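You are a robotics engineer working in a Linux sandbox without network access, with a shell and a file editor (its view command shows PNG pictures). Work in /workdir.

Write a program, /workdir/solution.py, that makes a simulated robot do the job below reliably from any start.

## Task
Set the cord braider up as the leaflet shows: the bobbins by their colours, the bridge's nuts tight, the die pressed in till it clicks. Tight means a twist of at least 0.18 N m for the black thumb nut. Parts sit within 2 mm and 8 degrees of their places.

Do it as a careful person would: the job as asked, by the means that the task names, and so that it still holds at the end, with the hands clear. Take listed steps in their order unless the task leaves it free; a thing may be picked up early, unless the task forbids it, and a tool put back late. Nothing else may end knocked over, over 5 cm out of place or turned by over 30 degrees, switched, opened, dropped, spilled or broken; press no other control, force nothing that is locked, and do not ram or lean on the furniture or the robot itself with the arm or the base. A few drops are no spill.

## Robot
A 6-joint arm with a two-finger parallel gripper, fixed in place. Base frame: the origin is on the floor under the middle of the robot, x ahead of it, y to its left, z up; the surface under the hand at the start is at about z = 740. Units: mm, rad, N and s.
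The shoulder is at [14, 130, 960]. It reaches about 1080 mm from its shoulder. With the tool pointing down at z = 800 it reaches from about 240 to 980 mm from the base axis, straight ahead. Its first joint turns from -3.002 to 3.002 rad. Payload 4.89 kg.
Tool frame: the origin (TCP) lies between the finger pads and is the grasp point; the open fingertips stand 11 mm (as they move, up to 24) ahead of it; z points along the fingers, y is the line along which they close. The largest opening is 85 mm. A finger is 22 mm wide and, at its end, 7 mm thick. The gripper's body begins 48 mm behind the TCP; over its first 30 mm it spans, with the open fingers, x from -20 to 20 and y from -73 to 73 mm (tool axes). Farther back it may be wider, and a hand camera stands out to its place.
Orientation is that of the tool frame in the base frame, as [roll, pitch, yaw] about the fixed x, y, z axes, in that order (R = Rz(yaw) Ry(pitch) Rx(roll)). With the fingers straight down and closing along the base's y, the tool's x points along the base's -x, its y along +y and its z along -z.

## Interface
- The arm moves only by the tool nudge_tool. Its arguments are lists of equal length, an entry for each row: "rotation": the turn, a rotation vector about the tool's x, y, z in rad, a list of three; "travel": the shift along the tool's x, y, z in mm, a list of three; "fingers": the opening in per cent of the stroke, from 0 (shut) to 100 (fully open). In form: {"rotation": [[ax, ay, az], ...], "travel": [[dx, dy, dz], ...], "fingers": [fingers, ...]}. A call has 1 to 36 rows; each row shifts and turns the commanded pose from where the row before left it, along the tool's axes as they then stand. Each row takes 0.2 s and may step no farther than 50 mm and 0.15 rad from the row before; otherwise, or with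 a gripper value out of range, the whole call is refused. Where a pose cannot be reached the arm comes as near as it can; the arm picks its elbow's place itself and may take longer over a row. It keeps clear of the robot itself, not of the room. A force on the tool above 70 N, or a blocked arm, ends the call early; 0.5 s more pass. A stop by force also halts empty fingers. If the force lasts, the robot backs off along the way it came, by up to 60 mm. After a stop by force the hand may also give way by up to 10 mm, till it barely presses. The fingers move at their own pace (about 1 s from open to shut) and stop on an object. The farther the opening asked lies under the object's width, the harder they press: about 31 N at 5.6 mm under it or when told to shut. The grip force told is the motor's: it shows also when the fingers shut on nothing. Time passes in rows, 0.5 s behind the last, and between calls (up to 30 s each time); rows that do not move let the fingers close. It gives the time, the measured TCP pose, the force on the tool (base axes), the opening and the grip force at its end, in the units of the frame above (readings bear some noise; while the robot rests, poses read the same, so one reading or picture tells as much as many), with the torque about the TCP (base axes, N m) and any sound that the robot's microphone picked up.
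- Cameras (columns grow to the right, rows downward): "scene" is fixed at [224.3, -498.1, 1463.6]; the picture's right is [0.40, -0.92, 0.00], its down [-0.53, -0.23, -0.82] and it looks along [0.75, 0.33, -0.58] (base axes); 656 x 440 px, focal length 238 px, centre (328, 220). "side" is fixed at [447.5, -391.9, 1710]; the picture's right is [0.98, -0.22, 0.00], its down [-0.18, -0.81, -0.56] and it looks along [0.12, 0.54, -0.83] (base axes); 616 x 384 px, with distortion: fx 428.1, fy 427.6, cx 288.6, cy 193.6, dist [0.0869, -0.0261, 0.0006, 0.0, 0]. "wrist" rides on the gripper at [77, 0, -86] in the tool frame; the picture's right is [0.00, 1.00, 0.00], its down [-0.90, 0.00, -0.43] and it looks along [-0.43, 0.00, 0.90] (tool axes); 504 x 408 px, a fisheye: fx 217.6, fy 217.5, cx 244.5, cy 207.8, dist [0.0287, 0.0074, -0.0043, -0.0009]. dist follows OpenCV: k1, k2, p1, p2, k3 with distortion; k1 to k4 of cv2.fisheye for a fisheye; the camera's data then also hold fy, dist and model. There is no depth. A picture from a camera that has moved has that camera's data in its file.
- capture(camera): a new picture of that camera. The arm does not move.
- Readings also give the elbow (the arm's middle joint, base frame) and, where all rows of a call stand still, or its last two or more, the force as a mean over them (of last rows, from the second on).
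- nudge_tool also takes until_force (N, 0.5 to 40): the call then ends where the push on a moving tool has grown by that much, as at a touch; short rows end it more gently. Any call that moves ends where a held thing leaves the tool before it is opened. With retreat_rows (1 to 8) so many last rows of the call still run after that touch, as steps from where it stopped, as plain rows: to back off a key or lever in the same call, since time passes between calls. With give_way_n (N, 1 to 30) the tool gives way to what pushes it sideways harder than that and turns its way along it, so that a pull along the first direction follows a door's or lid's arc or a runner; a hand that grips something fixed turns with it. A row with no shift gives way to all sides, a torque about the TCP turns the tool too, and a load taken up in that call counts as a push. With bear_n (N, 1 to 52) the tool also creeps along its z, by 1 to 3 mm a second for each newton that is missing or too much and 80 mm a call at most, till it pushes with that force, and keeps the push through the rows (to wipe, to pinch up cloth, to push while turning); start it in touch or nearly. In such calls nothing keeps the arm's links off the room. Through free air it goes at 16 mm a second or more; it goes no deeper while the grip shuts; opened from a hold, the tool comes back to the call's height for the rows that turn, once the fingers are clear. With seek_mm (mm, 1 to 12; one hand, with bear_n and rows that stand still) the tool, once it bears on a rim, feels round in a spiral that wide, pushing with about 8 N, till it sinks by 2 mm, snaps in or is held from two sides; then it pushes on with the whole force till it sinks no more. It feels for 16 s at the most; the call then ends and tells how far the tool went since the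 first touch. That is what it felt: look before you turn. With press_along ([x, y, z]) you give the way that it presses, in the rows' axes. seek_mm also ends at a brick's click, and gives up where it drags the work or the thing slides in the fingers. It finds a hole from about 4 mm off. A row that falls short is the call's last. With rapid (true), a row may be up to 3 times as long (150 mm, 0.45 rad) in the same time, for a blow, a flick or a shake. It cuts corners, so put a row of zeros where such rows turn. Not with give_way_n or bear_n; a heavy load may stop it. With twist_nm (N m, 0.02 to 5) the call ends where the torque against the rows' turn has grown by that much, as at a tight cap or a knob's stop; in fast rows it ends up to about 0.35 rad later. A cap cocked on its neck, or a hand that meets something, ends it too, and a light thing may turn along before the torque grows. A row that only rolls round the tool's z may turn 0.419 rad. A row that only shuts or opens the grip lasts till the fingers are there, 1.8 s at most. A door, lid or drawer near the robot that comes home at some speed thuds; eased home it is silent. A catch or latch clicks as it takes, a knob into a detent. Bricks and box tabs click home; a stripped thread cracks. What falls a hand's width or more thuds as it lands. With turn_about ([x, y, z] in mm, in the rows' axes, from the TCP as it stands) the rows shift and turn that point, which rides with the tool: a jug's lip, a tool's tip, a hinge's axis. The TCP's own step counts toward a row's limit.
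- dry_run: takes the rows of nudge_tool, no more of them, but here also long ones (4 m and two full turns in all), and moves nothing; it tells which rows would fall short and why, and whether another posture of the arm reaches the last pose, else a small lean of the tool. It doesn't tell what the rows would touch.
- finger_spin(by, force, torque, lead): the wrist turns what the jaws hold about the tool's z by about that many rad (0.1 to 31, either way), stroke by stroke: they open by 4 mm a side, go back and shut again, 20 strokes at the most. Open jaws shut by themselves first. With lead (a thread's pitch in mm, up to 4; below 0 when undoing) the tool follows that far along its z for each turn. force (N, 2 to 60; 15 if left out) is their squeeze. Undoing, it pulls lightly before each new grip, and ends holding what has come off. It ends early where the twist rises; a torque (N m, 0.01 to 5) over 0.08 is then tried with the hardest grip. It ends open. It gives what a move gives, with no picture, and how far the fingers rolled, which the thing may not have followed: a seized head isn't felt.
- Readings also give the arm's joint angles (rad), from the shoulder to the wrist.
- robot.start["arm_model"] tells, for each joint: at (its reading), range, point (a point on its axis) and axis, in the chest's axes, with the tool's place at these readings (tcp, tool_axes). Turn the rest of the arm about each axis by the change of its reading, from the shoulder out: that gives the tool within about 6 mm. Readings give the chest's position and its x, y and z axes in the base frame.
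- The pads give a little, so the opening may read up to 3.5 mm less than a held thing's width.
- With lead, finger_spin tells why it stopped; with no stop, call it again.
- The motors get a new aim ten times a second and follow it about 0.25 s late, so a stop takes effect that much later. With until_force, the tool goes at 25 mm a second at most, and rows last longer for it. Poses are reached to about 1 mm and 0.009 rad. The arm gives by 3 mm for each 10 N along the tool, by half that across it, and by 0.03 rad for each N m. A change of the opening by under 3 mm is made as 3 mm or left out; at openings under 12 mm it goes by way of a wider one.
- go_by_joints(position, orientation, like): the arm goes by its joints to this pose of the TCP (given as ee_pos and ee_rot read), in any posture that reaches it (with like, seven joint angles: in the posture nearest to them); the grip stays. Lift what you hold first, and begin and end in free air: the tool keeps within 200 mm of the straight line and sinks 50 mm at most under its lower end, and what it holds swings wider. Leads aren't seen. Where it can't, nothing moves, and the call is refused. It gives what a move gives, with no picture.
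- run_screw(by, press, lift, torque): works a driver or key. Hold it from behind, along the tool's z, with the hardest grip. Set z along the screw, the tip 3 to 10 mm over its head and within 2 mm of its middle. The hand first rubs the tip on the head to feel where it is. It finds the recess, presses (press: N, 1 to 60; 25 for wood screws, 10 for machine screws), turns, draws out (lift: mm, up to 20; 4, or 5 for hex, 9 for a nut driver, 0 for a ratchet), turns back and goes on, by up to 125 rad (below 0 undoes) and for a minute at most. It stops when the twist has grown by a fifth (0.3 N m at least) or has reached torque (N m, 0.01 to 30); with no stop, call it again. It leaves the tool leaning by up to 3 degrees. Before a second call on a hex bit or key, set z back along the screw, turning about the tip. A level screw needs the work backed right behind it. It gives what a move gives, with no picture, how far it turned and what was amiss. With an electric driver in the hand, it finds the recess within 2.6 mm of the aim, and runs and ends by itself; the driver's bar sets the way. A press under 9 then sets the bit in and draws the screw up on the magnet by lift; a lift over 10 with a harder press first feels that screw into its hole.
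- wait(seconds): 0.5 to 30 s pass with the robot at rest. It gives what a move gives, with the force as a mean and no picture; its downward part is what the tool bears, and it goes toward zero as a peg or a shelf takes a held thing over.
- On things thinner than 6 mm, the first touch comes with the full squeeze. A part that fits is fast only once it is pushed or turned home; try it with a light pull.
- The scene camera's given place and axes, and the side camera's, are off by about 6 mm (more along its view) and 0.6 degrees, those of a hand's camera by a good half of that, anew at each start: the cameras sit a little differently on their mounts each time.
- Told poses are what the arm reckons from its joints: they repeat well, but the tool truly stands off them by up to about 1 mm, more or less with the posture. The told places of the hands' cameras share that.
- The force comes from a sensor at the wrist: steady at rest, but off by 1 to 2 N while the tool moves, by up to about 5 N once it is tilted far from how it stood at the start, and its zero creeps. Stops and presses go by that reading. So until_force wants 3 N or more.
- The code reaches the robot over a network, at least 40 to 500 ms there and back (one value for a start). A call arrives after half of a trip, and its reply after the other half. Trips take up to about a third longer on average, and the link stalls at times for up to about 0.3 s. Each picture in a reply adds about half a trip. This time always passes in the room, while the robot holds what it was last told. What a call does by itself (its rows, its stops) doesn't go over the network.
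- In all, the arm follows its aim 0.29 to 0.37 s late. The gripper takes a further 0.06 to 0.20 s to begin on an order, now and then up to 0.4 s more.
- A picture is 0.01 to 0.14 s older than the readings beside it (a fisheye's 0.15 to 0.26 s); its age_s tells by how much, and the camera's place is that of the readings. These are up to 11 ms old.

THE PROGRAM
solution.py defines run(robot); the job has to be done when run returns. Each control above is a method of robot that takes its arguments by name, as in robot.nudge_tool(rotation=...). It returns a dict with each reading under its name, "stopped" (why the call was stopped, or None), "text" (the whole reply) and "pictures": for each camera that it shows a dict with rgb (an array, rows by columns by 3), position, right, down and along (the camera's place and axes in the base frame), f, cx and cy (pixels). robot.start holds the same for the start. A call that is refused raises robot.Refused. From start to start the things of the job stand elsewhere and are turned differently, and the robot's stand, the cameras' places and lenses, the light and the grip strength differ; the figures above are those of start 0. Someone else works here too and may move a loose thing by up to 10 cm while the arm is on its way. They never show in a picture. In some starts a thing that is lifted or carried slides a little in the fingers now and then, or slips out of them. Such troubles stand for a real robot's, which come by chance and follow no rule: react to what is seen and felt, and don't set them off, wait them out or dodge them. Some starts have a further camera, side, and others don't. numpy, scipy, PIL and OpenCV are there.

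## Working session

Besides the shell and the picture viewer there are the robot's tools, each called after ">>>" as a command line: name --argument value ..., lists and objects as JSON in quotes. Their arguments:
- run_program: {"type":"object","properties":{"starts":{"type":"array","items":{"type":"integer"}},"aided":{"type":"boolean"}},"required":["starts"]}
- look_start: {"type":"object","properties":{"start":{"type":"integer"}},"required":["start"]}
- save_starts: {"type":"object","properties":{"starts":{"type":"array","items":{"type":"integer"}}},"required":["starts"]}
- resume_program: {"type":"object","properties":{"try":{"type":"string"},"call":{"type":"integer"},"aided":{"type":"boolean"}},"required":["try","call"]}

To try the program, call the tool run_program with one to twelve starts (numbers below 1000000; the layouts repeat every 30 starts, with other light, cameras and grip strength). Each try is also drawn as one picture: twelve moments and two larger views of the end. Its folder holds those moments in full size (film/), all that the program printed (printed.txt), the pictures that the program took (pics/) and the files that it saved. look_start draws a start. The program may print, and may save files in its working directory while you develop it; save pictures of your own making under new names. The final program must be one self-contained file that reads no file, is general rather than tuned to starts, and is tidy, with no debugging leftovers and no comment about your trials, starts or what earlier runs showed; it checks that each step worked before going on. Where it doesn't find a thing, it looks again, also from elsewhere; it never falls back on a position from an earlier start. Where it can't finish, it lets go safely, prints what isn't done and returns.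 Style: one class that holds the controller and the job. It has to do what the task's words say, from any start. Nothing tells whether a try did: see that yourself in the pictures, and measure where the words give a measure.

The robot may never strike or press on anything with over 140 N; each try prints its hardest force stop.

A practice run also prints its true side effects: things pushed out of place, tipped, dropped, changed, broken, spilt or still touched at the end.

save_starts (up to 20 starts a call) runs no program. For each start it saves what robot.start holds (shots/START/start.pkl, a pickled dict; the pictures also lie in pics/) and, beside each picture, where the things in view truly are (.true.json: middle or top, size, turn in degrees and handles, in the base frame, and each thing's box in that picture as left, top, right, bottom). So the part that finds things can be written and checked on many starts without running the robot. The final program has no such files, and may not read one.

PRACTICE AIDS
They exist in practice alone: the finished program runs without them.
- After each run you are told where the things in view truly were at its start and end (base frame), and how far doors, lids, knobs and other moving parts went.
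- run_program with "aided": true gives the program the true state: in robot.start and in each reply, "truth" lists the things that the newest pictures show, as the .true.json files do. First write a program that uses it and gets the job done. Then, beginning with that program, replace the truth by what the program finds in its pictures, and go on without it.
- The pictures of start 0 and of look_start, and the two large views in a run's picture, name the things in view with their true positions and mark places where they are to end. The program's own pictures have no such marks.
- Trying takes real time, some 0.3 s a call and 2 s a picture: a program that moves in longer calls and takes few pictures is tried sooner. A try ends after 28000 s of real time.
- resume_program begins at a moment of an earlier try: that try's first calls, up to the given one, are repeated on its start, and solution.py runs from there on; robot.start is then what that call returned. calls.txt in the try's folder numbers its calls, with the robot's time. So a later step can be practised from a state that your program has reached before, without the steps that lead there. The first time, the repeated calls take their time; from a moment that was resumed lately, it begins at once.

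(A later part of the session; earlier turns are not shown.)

```bash
cd /workdir; ls; wc -l a_head.py b_job.py; cat a_head.py
```

```text
L.sh
__pycache__
a_head.py
b_job.py
ba0.py
c0.py
cal.py
calib.pkl
calib2.pkl
col.py
core.py
dev.py
exp.py
exp_bridge.py
fj.py
fl.py
lg.sh
lib.py
main.py
mk.sh
o1.txt
o2.txt
off.py
p0.npy
pics
res.py
runs
sh.py
shots
show.py
show2.py
solution.py
start0
t0.py
t1.py
t10.py
t11.py
t12.py
t13.py
t14.py
t15.py
t16.py
t17.py
t18.py
t19.py
t2.py
t20.py
t21.py
t22.py
t23.py
t24.py
t25.py
t26.py
t27.py
t28.py
t29.py
t3.py
t30.py
t31.py
t32.py
t33.py
t34.py
t35.py
t36.py
t37.py
t4.py
t5.py
t6.py
t7.py
t8.py
t9.py
tl.py
v
vis.py
   798 a_head.py
  1050 b_job.py
  1848 total
"""Sets the cord braider up as its leaflet shows: bobbins, bridge, thumb nuts, die.

Lengths are in mm and poses are 4 x 4 matrices in the robot's base frame. The bench frame has its
origin on the floor under the braider's middle, x toward the leaflet and y to the left.
"""
import contextlib
import functools
import itertools
import math
from types import SimpleNamespace as Record

import cv2
import numpy as np
from scipy.optimize import least_squares
from scipy.spatial.transform import Rotation

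X, Y, Z = np.eye(3)
DOWN = np.diag([-1.0, 1.0, -1.0])

# The braider and its bench.
TABLE, BASE_TOP, DISC, CARRIER_TOP, SPINDLE_TOP = 740.0, 776.0, 780.0, 792.0, 852.0
SHOULDER, BRIDGE_TOP, STUD_TOP, POST_Y, SPINDLE_RING = 890.0, 898.0, 912.0, 120.0, 74.0
WALL_Y, NEIGHBOUR_Y, FRONT_X, BRIDGE_REST = 374.0, -350.0, -430.0, 762.0
LEAFLET_LEAN = math.radians(62)
COLOURS = ('scarlet', 'ivory', 'navy', 'lemon')
RESTING_TILTS = dict({colour: (0, 90) for colour in COLOURS}, nut=(0, 40, 90), die=(0, 50, 90))

# Hue as (log red/green, log green/blue) against the grey table, and how far it may stray.
HUES = dict(scarlet=(1.35, -.05, .55, .25), ivory=(.055, .095, .06, .06), navy=(-.08, -.48, .2, .25),
            lemon=(.14, 1.3, .2, .55), bridge=(1.05, .48, .35, .25), wood=(.18, .32, .1, .13),
            green=(-.22, .06, .12, .1), nut=(0, 0, .12, .14), die=(.03, .04, .06, .08),
            paper=(.04, .07, .06, .07))


# ---------------------------------------------------------------- geometry

def turn(vector):
    """Rotation matrices of rotation vectors."""
    vector = np.asarray(vector, float)
    return Rotation.from_rotvec(vector.reshape(-1, 3)).as_matrix().reshape(vector.shape + (3,))


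def frame(position=(0, 0, 0), axes=np.eye(3)):
    """Poses from positions and rotation matrices; both may be stacks."""
    position, axes = np.asarray(position, float), np.asarray(axes, float)
    pose = np.zeros(np.broadcast_shapes(position.shape[:-1], axes.shape[:-2]) + (4, 4))
    pose[..., :3, :3], pose[..., :3, 3], pose[..., 3, 3] = axes, position, 1
    return pose


def shifted(pose, by):
    return frame(pose[..., :3, 3] + by, pose[..., :3, :3])


def carry(pose, points):
    """Points given in a pose's frame, in the outer frame."""
    return np.asarray(points, float) @ np.swapaxes(pose[..., :3, :3], -1, -2) + (
        pose[:3, 3] if pose.ndim == 2 else pose[..., None, :3, 3])


def unit(vector):
    return vector / (np.linalg.norm(vector, axis=-1, keepdims=True) + 1e-9)


def lean_of(axis):
    """The rotation vector that leans the vertical over to the given axis."""
    return unit(np.cross(Z, axis) + 1e-7 * X) * np.arccos(np.clip(axis[..., 2:], -1, 1))


def tilt_of(pose):
    """Degrees between a pose's z and the vertical."""
    return np.degrees(np.arccos(np.clip(pose[..., 2, 2], -1, 1)))


def lattice(*ranges):
    """All combinations of the given values, one in each row."""
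    return np.stack(np.meshgrid(*ranges, indexing='ij'), -1).reshape(-1, len(ranges)).astype(float)


def apart(a, b):
    return float(np.linalg.norm(a[:3, 3] - b[:3, 3]))


# ---------------------------------------------------------------- shapes
# An edge sample holds: point, tangent times length, the normals of its two faces, outward direction.

def circle(radius, z, face, count, hole=False, x=0.0):
    angle = np.arange(count) * 2 * math.pi / count
    radial = np.c_[np.cos(angle), np.sin(angle), 0 * angle]
    flat = np.tile(face * Z, (count, 1))
    step = np.cross(Z, radial) * 2 * math.pi * radius / count
    sides = (flat, -radial) if hole else (radial, radial + flat)
    return np.stack([radial * radius + [x, 0, z], step, flat, *sides], 1)


def box_edges(size, spacing):
    half, rows = np.array(size) / 2, []
    for along, a, b in ((X, Y, Z), (Y, Z, X), (Z, X, Y)):
        length = 2 * half @ along
        count = math.ceil(length / spacing) + 2 if length > 10 else 0
        for i, j, k in itertools.product(range(count), (-1, 1), (-1, 1)):
            point = along * length * ((i + .5) / count - .5) + (j * a + k * b) * half
            rows.append([point, along * length / count, j * a, k * b, j * a + k * b])
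    return np.array(rows)


def turned_shape(steps, bore, rim):
    """A turned part of cylinders (radius, low end, high end), the one it is held by first."""
    low, high = min(s[1] for s in steps), max(s[2] for s in steps)
    edges = [circle(rim, high, 1, 24), circle(rim, steps[0][1], -1, 24),
             circle(bore, high, 1, 10, True), circle(bore, low, -1, 10, True)]
    edges += [circle(r, a, -1, 14) for r, a, _ in steps[1:]]
    walls = [(r, a + (b - a) * (i + .5) / n, (b - a) / n, side) for r, a, b in steps
             for n in [2 + int((b - a) / 8)] for i in range(n) for side in (-1, 1)]
    return Record(edges=np.concatenate(edges), walls=np.array(walls), steps=steps, radius=rim,
                  bore=bore, low=low, high=high)


def flat_shape(size, spacing, holes=()):
    edges = [box_edges(size, spacing)]
    edges += [circle(r, face * size[2] / 2, face, 12, True, x) for x, r in holes for face in (1, -1)]
    return Record(edges=np.concatenate(edges), walls=None, size=size, low=-size[2] / 2, high=size[2] / 2)


BOBBIN = turned_shape([(14, -28, 28)], 4.5, 15)
SHAPES = dict(
    {colour: BOBBIN for colour in COLOURS},
    nut=turned_shape([(13, -2, 7), (7, -7, -2)], 3.5, 13),
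    die=turned_shape([(11, -3, 9), (6, -9, -3)], 2.5, 11),
    bridge=flat_shape((264, 24, 8), 12, [(-POST_Y, 3.8), (0, 6), (POST_Y, 3.8)]),
    bobbin_board=flat_shape((255, 116, 8), 20),
    bridge_board=flat_shape((280, 100, 8), 20),
    leaflet=flat_shape((300, 420, .5), 20),
    plan=flat_shape((69, 84, .1), 8, [(0, 32)]))
PAINT = dict(bobbin_board='wood', bridge_board='wood', leaflet='paper', plan='green')


def reach_down(kind, poses):
    """How far a part's lowest point lies under its middle."""
    shape, up = SHAPES[kind], poses[..., 2, 2]
    if shape.walls is None:
        return abs(poses[..., 2, :3]) @ shape.size / 2
    side = np.sqrt(np.maximum(1 - up ** 2, 0))
    steps = [(shape.radius, *shape.steps[0][1:])] + shape.steps[1:]
    return np.max([r * side - z * up for r, *ends in steps for z in ends], 0)


def fingertip(opening):
    """How far the fingertips stand ahead of the TCP."""
    return 24 - 13.5 * (max(opening - 15, 0) / 70) ** 2


def hand_boxes(opening):
    """The gripper as boxes (lowest corner, highest corner) in the tool frame."""
    tip, pad = fingertip(opening), opening / 2
    links = 66 + 8 * (opening / 85) ** 3
    half = np.array([[(-11, pad, tip - 38), (11, pad + 7, tip)],
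                     [(-11, pad + 7, tip - 38), (11, pad + 13, tip - 6)],
                     [(-14, pad, tip - 60), (14, pad + 31, tip - 38)],
                     [(-20, 0, -105), (20, links, tip - 58)]])
    return np.concatenate([half, np.sort(half * [1, -1, 1], 1)])


# ---------------------------------------------------------------- pictures

def lens(view, rays):
    """Pixels of rays given in the camera's axes."""
    x, y, z = np.moveaxis(rays, -1, 0)
    r = np.sqrt(x * x + y * y) + 1e-6
    k = view.dist
    if view.fisheye:
        t = np.arctan2(r, z)
        t2 = np.minimum(t * t, 2.5)
        gain = t * (1 + t2 * (k[0] + t2 * (k[1] + t2 * (k[2] + t2 * k[3])))) / r
    else:
        z = np.maximum(z, .2 * r)
        t2 = np.minimum((r / z) ** 2, 1.2)
        gain = (1 + t2 * (k[0] + t2 * k[1])) / z
    return np.stack([view.cx + view.f * gain * x, view.cy + view.fy * gain * y], -1).astype(np.float32)


def project(view, points):
    return lens(view, (points - view.pose[:3, 3]) @ view.pose[:3, :3])


def sample(image, pixels):
    """The image's values at pixels of shape (rows, columns, 2); zero outside it."""
    return cv2.remap(image, pixels, None, cv2.INTER_LINEAR)


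def make_view(picture):
    pose = frame(picture['position'], np.c_[picture['right'], picture['down'], picture['along']])
    rgb = np.asarray(picture['rgb'], np.float32)
    return Record(rgb=rgb, told=pose, pose=pose, f=picture['f'], fy=picture.get('fy', picture['f']),
                  cx=picture['cx'], cy=picture['cy'], fisheye=picture.get('model') == 'fisheye',
                  dist=[float(k) for k in picture.get('dist', [0] * 4)],
                  clear=np.ones(rgb.shape[:2], np.float32), layers={})


def mask_hand(view, tool, opening):
    """Marks what lies outside the fisheye's circle or behind the gripper."""
    lit = cv2.morphologyEx((view.rgb.max(2) > 12).astype(np.uint8), cv2.MORPH_OPEN, np.ones((3, 3)))
    clear = np.zeros_like(lit)
    cv2.fillConvexPoly(clear, cv2.convexHull(cv2.findNonZero(lit)), 1)
    clear = cv2.erode(clear, np.ones((13, 13)), borderValue=0)
    for low, high in hand_boxes(opening):
        corners = lattice(*np.linspace(low - .7, high + .7, 4).T)
        outline = cv2.convexHull(project(view, carry(tool, corners)).round().astype(np.int32))
        cv2.fillConvexPoly(clear, outline, 0)
    view.clear = clear.astype(np.float32)


def shaded(view, spheres, point=None):
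    """A view without what the spheres (x, y, z, r) cover; with a point, only those in front of it count."""
    eye, clear = view.pose[:3, 3], view.clear.copy()
    ranges = np.linalg.norm(spheres[:, :3] - eye, axis=1)
    front = ranges < (np.inf if point is None else np.linalg.norm(point - eye))
    for pixel, radius in zip(project(view, spheres[front, :3]), spheres[front, 3] * view.f / ranges[front]):
        cv2.circle(clear, (int(pixel[0] * 4), int(pixel[1] * 4)), int(radius * 4.4 + 4), 0, -1, shift=2)
    balance(view)
    return Record(**dict(vars(view), clear=clear))


def balance(view):
    """The picture in units of the table's grey, and its brightness against the surroundings."""
    if 'grey' not in view.layers:
        logs = np.log(view.rgb[(view.clear > 0) & (view.rgb.min(2) > 45)][::7] + 4)
        hues = logs - logs.mean(1, keepdims=True)
        cast = np.median(hues, 0) if getattr(view, 'cast', None) is None else view.cast
        for width in (.08, .04, .03):
            plain = np.abs(hues - cast).max(1) < width
            cast = np.median(hues[plain], 0) if plain.any() else cast
        level = np.median(logs[plain].mean(1)) if plain.any() else logs.mean()
        grey = ((view.rgb + 4) / np.exp(cast + level)).astype(np.float32)
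        light = np.where(view.clear > 0, grey[..., :2].mean(2), 1)
        around = cv2.medianBlur(np.clip(light[::2, ::2] * 100, 1, 255).astype(np.uint8), 41)
        view.layers['grey'] = grey
        view.layers['light'] = np.log(light * 100 / cv2.resize(around, light.shape[::-1]))
    return view.layers['grey'], view.layers['light']


def likeness(view, paint):
    """For each pixel, from 0 to 1, how much it looks like the given paint."""
    if view.layers.get('paint') != paint:
        grey, light = balance(view)
        logs = np.log(cv2.GaussianBlur(grey, (0, 0), .8))
        rg, gb, rg_width, gb_width = HUES[paint]
        off = (((logs[..., 0] - logs[..., 1] - rg) / rg_width) ** 2
               + ((logs[..., 1] - logs[..., 2] - gb) / gb_width) ** 2)
        like = 1 / (1 + off ** 2)
        if paint == 'nut':
            like *= np.clip((-light - .2) / .3, 0, 1)
        if paint == 'die':
            like *= np.clip((light + .02) / .2, 0, 1)
        view.layers.update(paint=paint, like=like.astype(np.float32))
    return view.layers['like']


def blurred(view, paint, pixels):
    """The balanced picture and its likeness to a paint, smoothed for edges so many pixels wide."""
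    if view.layers.get('blur') != (paint, pixels):
        stack = np.dstack([balance(view)[0], likeness(view, paint)])
        view.layers.update(blur=(paint, pixels), stack=cv2.GaussianBlur(stack, (0, 0), .55 * pixels))
    return view.layers['stack']


def outline(shape, eye):
    """Edge points seen from eyes (in the shape's frame): sight lines, normals, lengths, silhouette flags."""
    edges = np.broadcast_to(shape.edges, (len(eye),) + shape.edges.shape)
    if shape.walls is not None:
        radius, z, length, side = shape.walls.T
        spread = np.arccos(np.minimum(radius / (np.hypot(eye[:, :1], eye[:, 1:2]) + 1e-6), 1))
        angle = np.arctan2(eye[:, 1:2], eye[:, :1]) + side * spread
        radial = np.stack([np.cos(angle), np.sin(angle), 0 * angle], -1)
        toward = np.broadcast_to(eye[:, None], radial.shape)
        walls = [radial * radius[:, None] + np.outer(z, Z), 0 * radial + np.outer(length, Z),
                 toward, -toward, radial]
        edges = np.concatenate([edges, np.stack(walls, 2)], 1)
    point, step, face_a, face_b, outward = np.moveaxis(edges.astype(np.float32), 2, 0)
    sight = unit(point - eye[:, None].astype(np.float32))
    a, b = np.einsum('nki,nki->nk', sight, face_a) < 0, np.einsum('nki,nki->nk', sight, face_b) < 0
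    seen = a | b
    if shape.walls is not None:
        under = shape.steps[0][1] - point[..., 2]
        hit = point[..., :2] + sight[..., :2] * (under / np.minimum(sight[..., 2], -1e-3))[..., None]
        seen &= ~((under > .1) & (np.hypot(hit[..., 0], hit[..., 1]) < shape.radius))
    normal = np.cross(step, sight)
    length = np.linalg.norm(normal, axis=-1)
    normal *= (np.sign(np.einsum('nki,nki->nk', normal, outward)) / (length + 1e-6))[..., None]
    hole = np.einsum('nki,nki->nk', face_a, face_b) > .9
    return sight, normal, length * seen, (a != b) | hole


def evidence(view, kind, poses, width):
    """For each pose, the outline's length in view and how much of it the picture bears out."""
    axes = poses[:, :3, :3]
    eye = np.einsum('nji,nj->ni', axes, view.pose[:3, 3] - poses[:, :3, 3])
    sight, normal, length, silhouette = outline(SHAPES[kind], eye)
    pixels = max(1, round(width * view.f / np.linalg.norm(eye[0])))
    stack = blurred(view, PAINT.get(kind, kind), pixels)
    to_camera = (np.swapaxes(axes, 1, 2) @ view.pose[:3, :3]).astype(np.float32)
    sight, normal = sight @ to_camera, normal @ to_camera * (pixels / view.f)
    inner, outer = lens(view, sight - normal), lens(view, sight + normal)
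    length = length * sample(view.clear, inner) * sample(view.clear, outer)
    inner, outer = sample(stack, inner), sample(stack, outer)
    contrast = np.linalg.norm(inner[..., :3] - outer[..., :3], axis=-1)
    edge = contrast / (contrast + .2)
    paint = np.where(silhouette, inner[..., 3] - outer[..., 3], (inner[..., 3] + outer[..., 3] - 2) / 4)
< truncated lines 388-603 >
...ines = [((-11, 42.8, -22), (-11, 42.8, 5), Y), ((-8, 42.8, 10.6), (8, 42.8, 10.6), -Z),
             ((11, 44.35, -22), (11, 44.35, 6), -Y)]
    rows = np.array([[point * side, unit(np.subtract(b, a)) * side, darker * side]
                     for a, b, darker in lines for side in ([1, 1, 1], [1, -1, 1])
                     for point in np.linspace(a, b, 10)])
    return rows[:, 0], rows[:, 1], rows[:, 2], np.zeros(len(rows), bool)


def lock_disc(view, disc, reach, degrees):
    """Score and pose of the disc's pattern near a guessed pose."""
    pitch = 1.5
    outer, inner = int((115 + reach) / pitch), int(112 / pitch)
    cells = np.arange(-outer, outer + 1) * pitch
    pixels = project(view, carry(disc, lattice(cells, cells, [0]))).reshape(len(cells), -1, 2)
    image = cv2.remap(np.log(view.rgb.mean(2) + 10), pixels, None, cv2.INTER_LINEAR,
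                      borderMode=cv2.BORDER_REPLICATE)
    image = np.clip(cv2.GaussianBlur(image, (0, 0), 3) - image, -.15, .3)
    cells = np.arange(-inner, inner + 1) * pitch
    radius, angle = np.hypot(cells[:, None], cells), np.arctan2(cells, cells[:, None])
    best = (-1.0, disc)
    for yaw in np.radians(np.arange(-degrees, degrees + .1, 2)):
        track = abs(abs(radius - SPINDLE_RING) - 20 * abs(np.cos(4 * (angle - yaw)))) < 2
        pattern = cv2.GaussianBlur((.6 * track + .3 * (radius > 105)).astype(np.float32), (0, 0), .8)
        scores = cv2.matchTemplate(image, pattern - cv2.GaussianBlur(pattern, (0, 0), 3), cv2.TM_CCOEFF_NORMED)
        cell = np.unravel_index(scores.argmax(), scores.shape)
        if scores[cell] > best[0]:
            best = float(scores[cell]), disc @ frame(np.r_[np.array(cell) - outer + inner, 0] * pitch, turn(Z * yaw))
    return best


def calibrate(views, disc):
    """Fits the disc's pose and the wrist camera's true seat; also gives the misfit in pixels."""
    marks, pads = disc_marks(), pad_marks()
    locks = [(view, *lock_disc(view, disc, 18, 2)) for view in views]
    locks = [lock for lock in locks if lock[1] > .55 * max(lock[1] for lock in locks)]
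    used = [view for view, _, _ in locks]
    traces = [trace(view, view.rgb[..., 0], marks, pose, 2.5) for view, _, pose in locks]
    hand = np.median([view.rgb[..., 1] for view in views], 0).astype(np.float32)
    pad_traces = []

    def unpack(x):
        mount = frame(x[4:7], turn(x[7:] / 200))
        for view in views:
            view.pose = view.told @ mount
        return disc @ frame(x[:3], turn(Z * x[3] / 100)), mount

    def misfit(x):
        pose = unpack(x)[0]
        sets = [(v, pose, t) for v, t in zip(used, traces)] + [(views[0], views[0].tool, t) for t in pad_traces]
        errors = [((project(view, carry(p, points)) - places) * normals).sum(1)
                  for view, p, (points, places, normals) in sets]
        return np.concatenate(errors + [x[4:] * .05, [pose[2, 3] - DISC]])

    def slopes(x):
        return np.stack([misfit(x + .1 * e) - misfit(x - .1 * e) for e in np.eye(10)], 1) / .2

    x = np.zeros(10)
    for reach in (2.5, 1.5, 1.25, 1.25):
        fit = least_squares(misfit, x, slopes, loss='soft_l1', f_scale=.25)
        x = fit.x
        pose, mount = unpack(x)
        traces = [trace(view, view.rgb[..., 0], marks, pose, reach) for view in used]
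        pad_traces = [trace(views[0], hand, pads, views[0].tool, 2 * reach)] * 3
    return pose, mount, float(np.median(abs(fit.fun))) if len(used) >= 4 else math.inf


# ---------------------------------------------------------------- arm and obstacles

def block(pose, low, high, is_round=False):
    low, high = np.array(low, float), np.array(high, float)
    return Record(pose=pose @ frame((low + high) / 2), half=(high - low) / 2, is_round=is_round)


def rod(pose, radius, low, high, x=0.0, y=0.0):
    return block(pose, (x - radius, y - radius, low), (x + radius, y + radius, high), True)


def solids_of(kind, pose):
    shape = SHAPES[kind]
    if shape.walls is None:
        return [block(pose, -np.array(shape.size) / 2, np.array(shape.size) / 2)]
    return [rod(pose, shape.radius, shape.low, shape.high)]


def solids_of_parts(parts):
    return [solid for part in parts for solid in solids_of(part.kind, part.pose)]


def other_than(parts, *some):
    return [part for part in parts if not any(part is one for one in some)]


def gaps(centres, radii, solids, horizon=25.0):
    """For spheres of shape (poses, count), each pose's least gap to the solids, up to a horizon."""
    least = np.full(len(centres), horizon)
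    low, high = centres.min(0) - radii[:, None], centres.max(0) + radii[:, None]
    for solid in solids:
        middle, extent = solid.pose[:3, 3], abs(solid.pose[:3, :3]) @ solid.half + horizon
        near = ((low < middle + extent) & (high > middle - extent)).all(1)
        if near.any():
            x, y, z = np.moveaxis(abs((centres[:, near] - middle) @ solid.pose[:3, :3]), -1, 0)
            if solid.is_round:
                out = np.stack([np.hypot(x, y) - solid.half[0], z - solid.half[2]])
            else:
                out = np.stack([x, y, z]) - solid.half[:, None, None]
            gap = np.sqrt((np.maximum(out, 0) ** 2).sum(0)) + np.minimum(out.max(0), 0) - radii[near]
            least = np.minimum(least, gap.min(1))
    return least


def distances(points, solids):
    """How far each point is from the nearest solid, up to 80 mm."""
    return gaps(points[:, None], np.zeros(1), solids, 80.0) if len(points) else np.zeros(0)


def box_spheres(low, high, radius, margin):
    """Spheres (x, y, z, r) that fill a box, with its corners."""
    low, high = np.array(low, float), np.array(high, float)
    radius = min(radius, (high - low).min() / 2)
    counts = np.ceil((high - low - 2 * radius) / (1.6 * radius)).astype(int) + 1
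    inner = lattice(*(np.linspace(a + radius, b - radius, n) for a, b, n in zip(low, high, counts)))
    corners = lattice(*zip(low, high))
    return np.r_[np.c_[inner, np.full(len(inner), radius + margin)], np.c_[corners, np.full(8, margin)]]


def spheres_of(solids):
    """Spheres (x, y, z, r) that fill the solids."""
    sets = [(solid.pose, box_spheres(-solid.half, solid.half, 15, 0)[:-8]) for solid in solids]
    return np.concatenate([np.c_[carry(pose, spheres[:, :3]), spheres[:, 3]] for pose, spheres in sets])


@functools.lru_cache
def hand_spheres(opening):
    """The gripper and its camera as spheres in the tool frame, each with its safety margin."""
    tip, pad = fingertip(opening), opening / 2
    inner, outer = np.array([0, pad + 7.7, tip - 44.5]), np.array([0, pad + 25.7, tip - 51])
    swing = math.asin(37 / 57.5) - math.asin((pad - 5.5) / 57.5) - .12
    pivot = np.array([0, 30.6, -84])
    knuckle = pivot + 31.7 * np.array([0, math.cos(swing), math.sin(swing)])
    links = [((0, 13.2, -78), inner, 20), (inner, outer, 14), (outer, knuckle, 14), (knuckle, pivot, 14)]
    half = np.concatenate(
        [box_spheres(*box, 3.5, .5) for box in hand_boxes(opening)[:2]]
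        + [np.c_[np.linspace(a, b, 7) + x * X, np.full(7, 9.0)] for a, b, width in links
           for x in np.linspace(6 - width, width - 6, width // 5)])
    return np.concatenate([half, half * (1, -1, 1, 1), box_spheres((-20, -30, -85), (20, 30, -50), 14, 1),
                           box_spheres((-58, -18, -124), (-30, 18, -87), 14, 3),
                           box_spheres((30, -15, -120), (96, 15, -84), 15, 3),
                           [(0, 0, z, 45) for z in (-115, -135, -160, -185, -210, -235)], [(0, 0, -268, 50)]])


@functools.lru_cache
def arm_spheres():
    """Wrist and forearm as spheres: how far each lies along the four ways of a posture, and its radius."""
    rows = [(134, k, 0, 0, 45) for k in (-112, -80, -50, -20, 12)] + [(k, 0, 0, 0, 45) for k in (100, 75)]
    rows += [(134 + 20 * math.cos(a), 35, 20 * math.sin(a), 0, 25) for a in np.radians(np.arange(0, 360, 45))]
    return np.array(rows + [(7.5, 0, 0, k, 63) for k in range(-8, 390, 25)])


def posture(tools, shoulder):
    """For tool poses: base and roll joint angles, spare reach, the forearm's end and the ways from it.

    The ease is positive where both the reach and the roll are within the arm's limits.
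    """
    ahead = tools[:, :3, 2]
    wrist = tools[:, :3, 3] - 242 * ahead - shoulder
    swing = np.arctan2(wrist[:, 1], wrist[:, 0]) - np.arcsin(134 / np.maximum(np.hypot(*wrist.T[:2]), 135))
    side = np.c_[-np.sin(swing), np.cos(swing), 0 * swing]
    offset = unit(np.cross(side, ahead))
    roll = np.arctan2((np.cross(offset, tools[:, :3, 0]) * ahead).sum(1), (offset * tools[:, :3, 0]).sum(1))
    end = wrist + 100 * offset - 134 * side
    span = np.linalg.norm(end, axis=1, keepdims=True)
    along = (425 ** 2 - 392 ** 2 + span ** 2) / (2 * span)
    elbow = unit(end) * along + np.cross(unit(end), side) * np.sqrt(np.maximum(425 ** 2 - along ** 2, 0))
    spare = np.minimum(814 - span[:, 0], (end * np.cross(side, Z)).sum(1) - 170)
    ways = np.stack([side, offset, np.cross(side, offset), unit(elbow - end)], 1)
    return Record(swing=swing, roll=roll, spare=spare, ease=np.minimum(spare, 100 * (2.95 - abs(roll))),
                  end=end + shoulder, ways=ways)


def between(start, goal, shoulder, via=()):
    """Tool poses, a row apart, from one pose by some points to another, rolling as the wrist allows."""
    ends = np.array([start, goal])
    leans = lean_of(-ends[:, :3, 2])
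    level = turn(-leans) @ ends[:, :3, :3] @ DOWN
    yaws, arm = np.arctan2(level[:, 1, 0], level[:, 0, 0]), posture(ends, shoulder)
    wanted = (arm.swing[1] - arm.swing[0]) - (arm.roll[1] - arm.roll[0])
    yaw = wanted + (yaws[1] - yaws[0] - wanted + math.pi) % (2 * math.pi) - math.pi
    lean = leans[1] - leans[0]
    points = np.array([start[:3, 3], *via, goal[:3, 3]])
    lengths = np.r_[0, np.cumsum(np.linalg.norm(np.diff(points, axis=0), axis=1) + 1e-6)]
    count = math.ceil(max(lengths[-1] / 40, (np.linalg.norm(lean) + abs(yaw)) / .14))
    share = np.arange(1, count + 1)[:, None] / count
    return frame(np.hstack([np.interp(share * lengths[-1], lengths, column) for column in points.T]),
                 turn(leans[0] + share * lean) @ turn(Z * (yaws[0] + share * yaw)) @ DOWN)


def backed(tools, distance):
    return shifted(tools, -distance * tools[..., :3, 2])


def kinship(tools, other):
    """For each tool pose, from 0 to 1, how nearly it grasps as another does."""
    off = ((tools - other)[:, :3] ** 2).sum(1)
    return np.exp(-off[:, 3] / 15 ** 2 - off[:, 2] / .2 ** 2 - (1 - (tools[:, :3, 1] @ other[:3, 1]) ** 2) / .3 ** 2)


# Each family of grips holds: tool poses in the part's frame, their costs, the tilt in degrees at
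# which each sets the part down, whether it can seat the part, and the width between the fingers.

def side_grips(kind, step):
    """Grips across a turned part's axis: at a height on it, with the fingertips a depth beyond and set aside.

    Shallow grips only fetch a far bobbin; grips with the pads' corners only turn an upturned part over.
    """
    shape, bobbin = SHAPES[kind], kind in COLOURS
    middle = sum(shape.steps[0][1:]) / 2
    if bobbin:
        holds = [(14, 12, 0, 0), (14, 5, 0, 1), (0, 12, 0, 1.5), (0, 5, 0, 2.5), (22, 6, 0, 3), (8, 2, 0, 5),
                 (20, 0, 0, 8), (14, -7, 0, 10)]
    else:
        holds = [(middle, 6, 0, 0)] * (kind == 'nut') + [(middle, 4, 0, 1), (middle, 2.5, 0, 2), (middle, 1, 0, 4)]
        holds += [(middle - 1, depth, aside, 9 - depth) for depth in (3.5, 2) for aside in (-7, 7)]
    spins, pitches, which = lattice(np.arange(0, 360, 2 * step), np.arange(-180, 180, step), range(len(holds))).T
    heights, depths, asides, costs = np.array(holds)[which.astype(int)].T
    axes = turn(np.outer(np.radians(spins), Z)) @ turn(np.outer(np.radians(pitches), Y)) @ DOWN
    ends = np.where(bobbin & (abs(pitches) > 90), -1, 1)
    grips = (frame(np.outer(ends * heights, Z), axes)
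             @ frame(np.c_[asides, 0 * asides, depths - fingertip(2 * shape.radius)]))
    pitches, tilts = np.where(ends < 0, 180 - abs(pitches), abs(pitches)), np.full(len(grips), 180.0)
    for tilt in RESTING_TILTS[kind][::-1]:
        lean, rest = np.radians(abs(pitches - tilt)), frame(axes=turn(Y * math.radians(tilt)))
        corner = reach_down(kind, rest) + heights * rest[2, 2] - depths * np.cos(lean) - 11 * np.sin(lean)
        tilts[(lean < math.radians(66 if bobbin else 53)) & (corner > 1.2)] = tilt
    tilts[(asides != 0) & (pitches < 148)] = 90
    costs = costs + np.where(tilts > 0, 10 + tilts / 5, 0) + (pitches / 35) ** 2
    costs[(depths <= 0) & ((pitches < 20) | (pitches > 45)) | (asides != 0) & (pitches < 115)] = math.inf
    return Record(grips=grips, costs=costs, tilts=np.minimum(tilts, 90), width=2 * shape.radius,
                  seats=(tilts == 0) & (depths > 0 if bobbin else pitches < 1))


def end_grips():
    """Grips on a lying bobbin's two ends."""
    width = BOBBIN.high - BOBBIN.low
    spins, rolls, depths = lattice((0, math.pi), np.radians(np.arange(-180, 180, 5)), (9, 5, 1, -3)).T
    axes = turn(np.outer(rolls, Z)) @ turn(X * math.pi / 2) @ turn(np.outer(spins, Z))
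    return Record(grips=frame((depths - fingertip(width))[:, None] * axes[:, :, 2], axes), costs=(9 - depths) / 3,
                  tilts=np.full(len(axes), 90), width=width, seats=np.zeros(len(axes), bool))


def prod_grips():
    """Grips on a standing bobbin's top, so that it sticks far out ahead of the fingers."""
    width, axes = 2 * BOBBIN.radius, turn(np.outer(np.radians(np.arange(0, 360, 10)), Z)) @ DOWN
    return Record(grips=frame(Z * (BOBBIN.high - 12 + fingertip(width)), axes), costs=np.zeros(len(axes)),
                  tilts=np.zeros(len(axes)), width=width, seats=np.zeros(len(axes), bool))


def bridge_grips(purpose):
    """Grips on the bridge: to 'seat' it, to 'turn' it over, or to 'raise' one that stands on edge.

    The best seating grip is at the middle and leans so that the camera sees one end. A turning grip
    leans far out over an end. A bridge on edge is taken by its faces and set down aslant, to fall flat.
    """
    width, rolls, depths = 24, (0, 180), (7.5, 6, 4.5, 3, 2, 0)
    pitches, asides = np.arange(-45, 46, 2.5), np.arange(-96, 97, 12)
    if purpose == 'raise':
        width, rolls, depths = 8, (90, -90), (2, -1, -4, -6)
    if purpose == 'turn':
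        pitches, asides = (65, 60, 55), (96, 84)
    rolls, spins, pitches, depths, asides = lattice(*map(np.radians, (rolls, (0, 180), pitches)), depths, asides).T
    along = turn(np.outer(rolls, X)) @ turn(np.outer(spins, Z))
    axes = along @ turn(np.outer(pitches, Y)) @ DOWN
    grips = frame(asides[:, None] * along[:, :, 0] + (depths - fingertip(width))[:, None] * axes[:, :, 2], axes)
    costs = 5 * abs(pitches - .3) + (depths.max() - depths) / 1.5 + abs(asides) / 8 + 4 * (asides != 0)
    return Record(grips=grips, width=width, costs=costs, tilts=np.full(len(axes), 48 * (purpose == 'raise')),
                  seats=(asides == 0) & (purpose == 'seat'))
```

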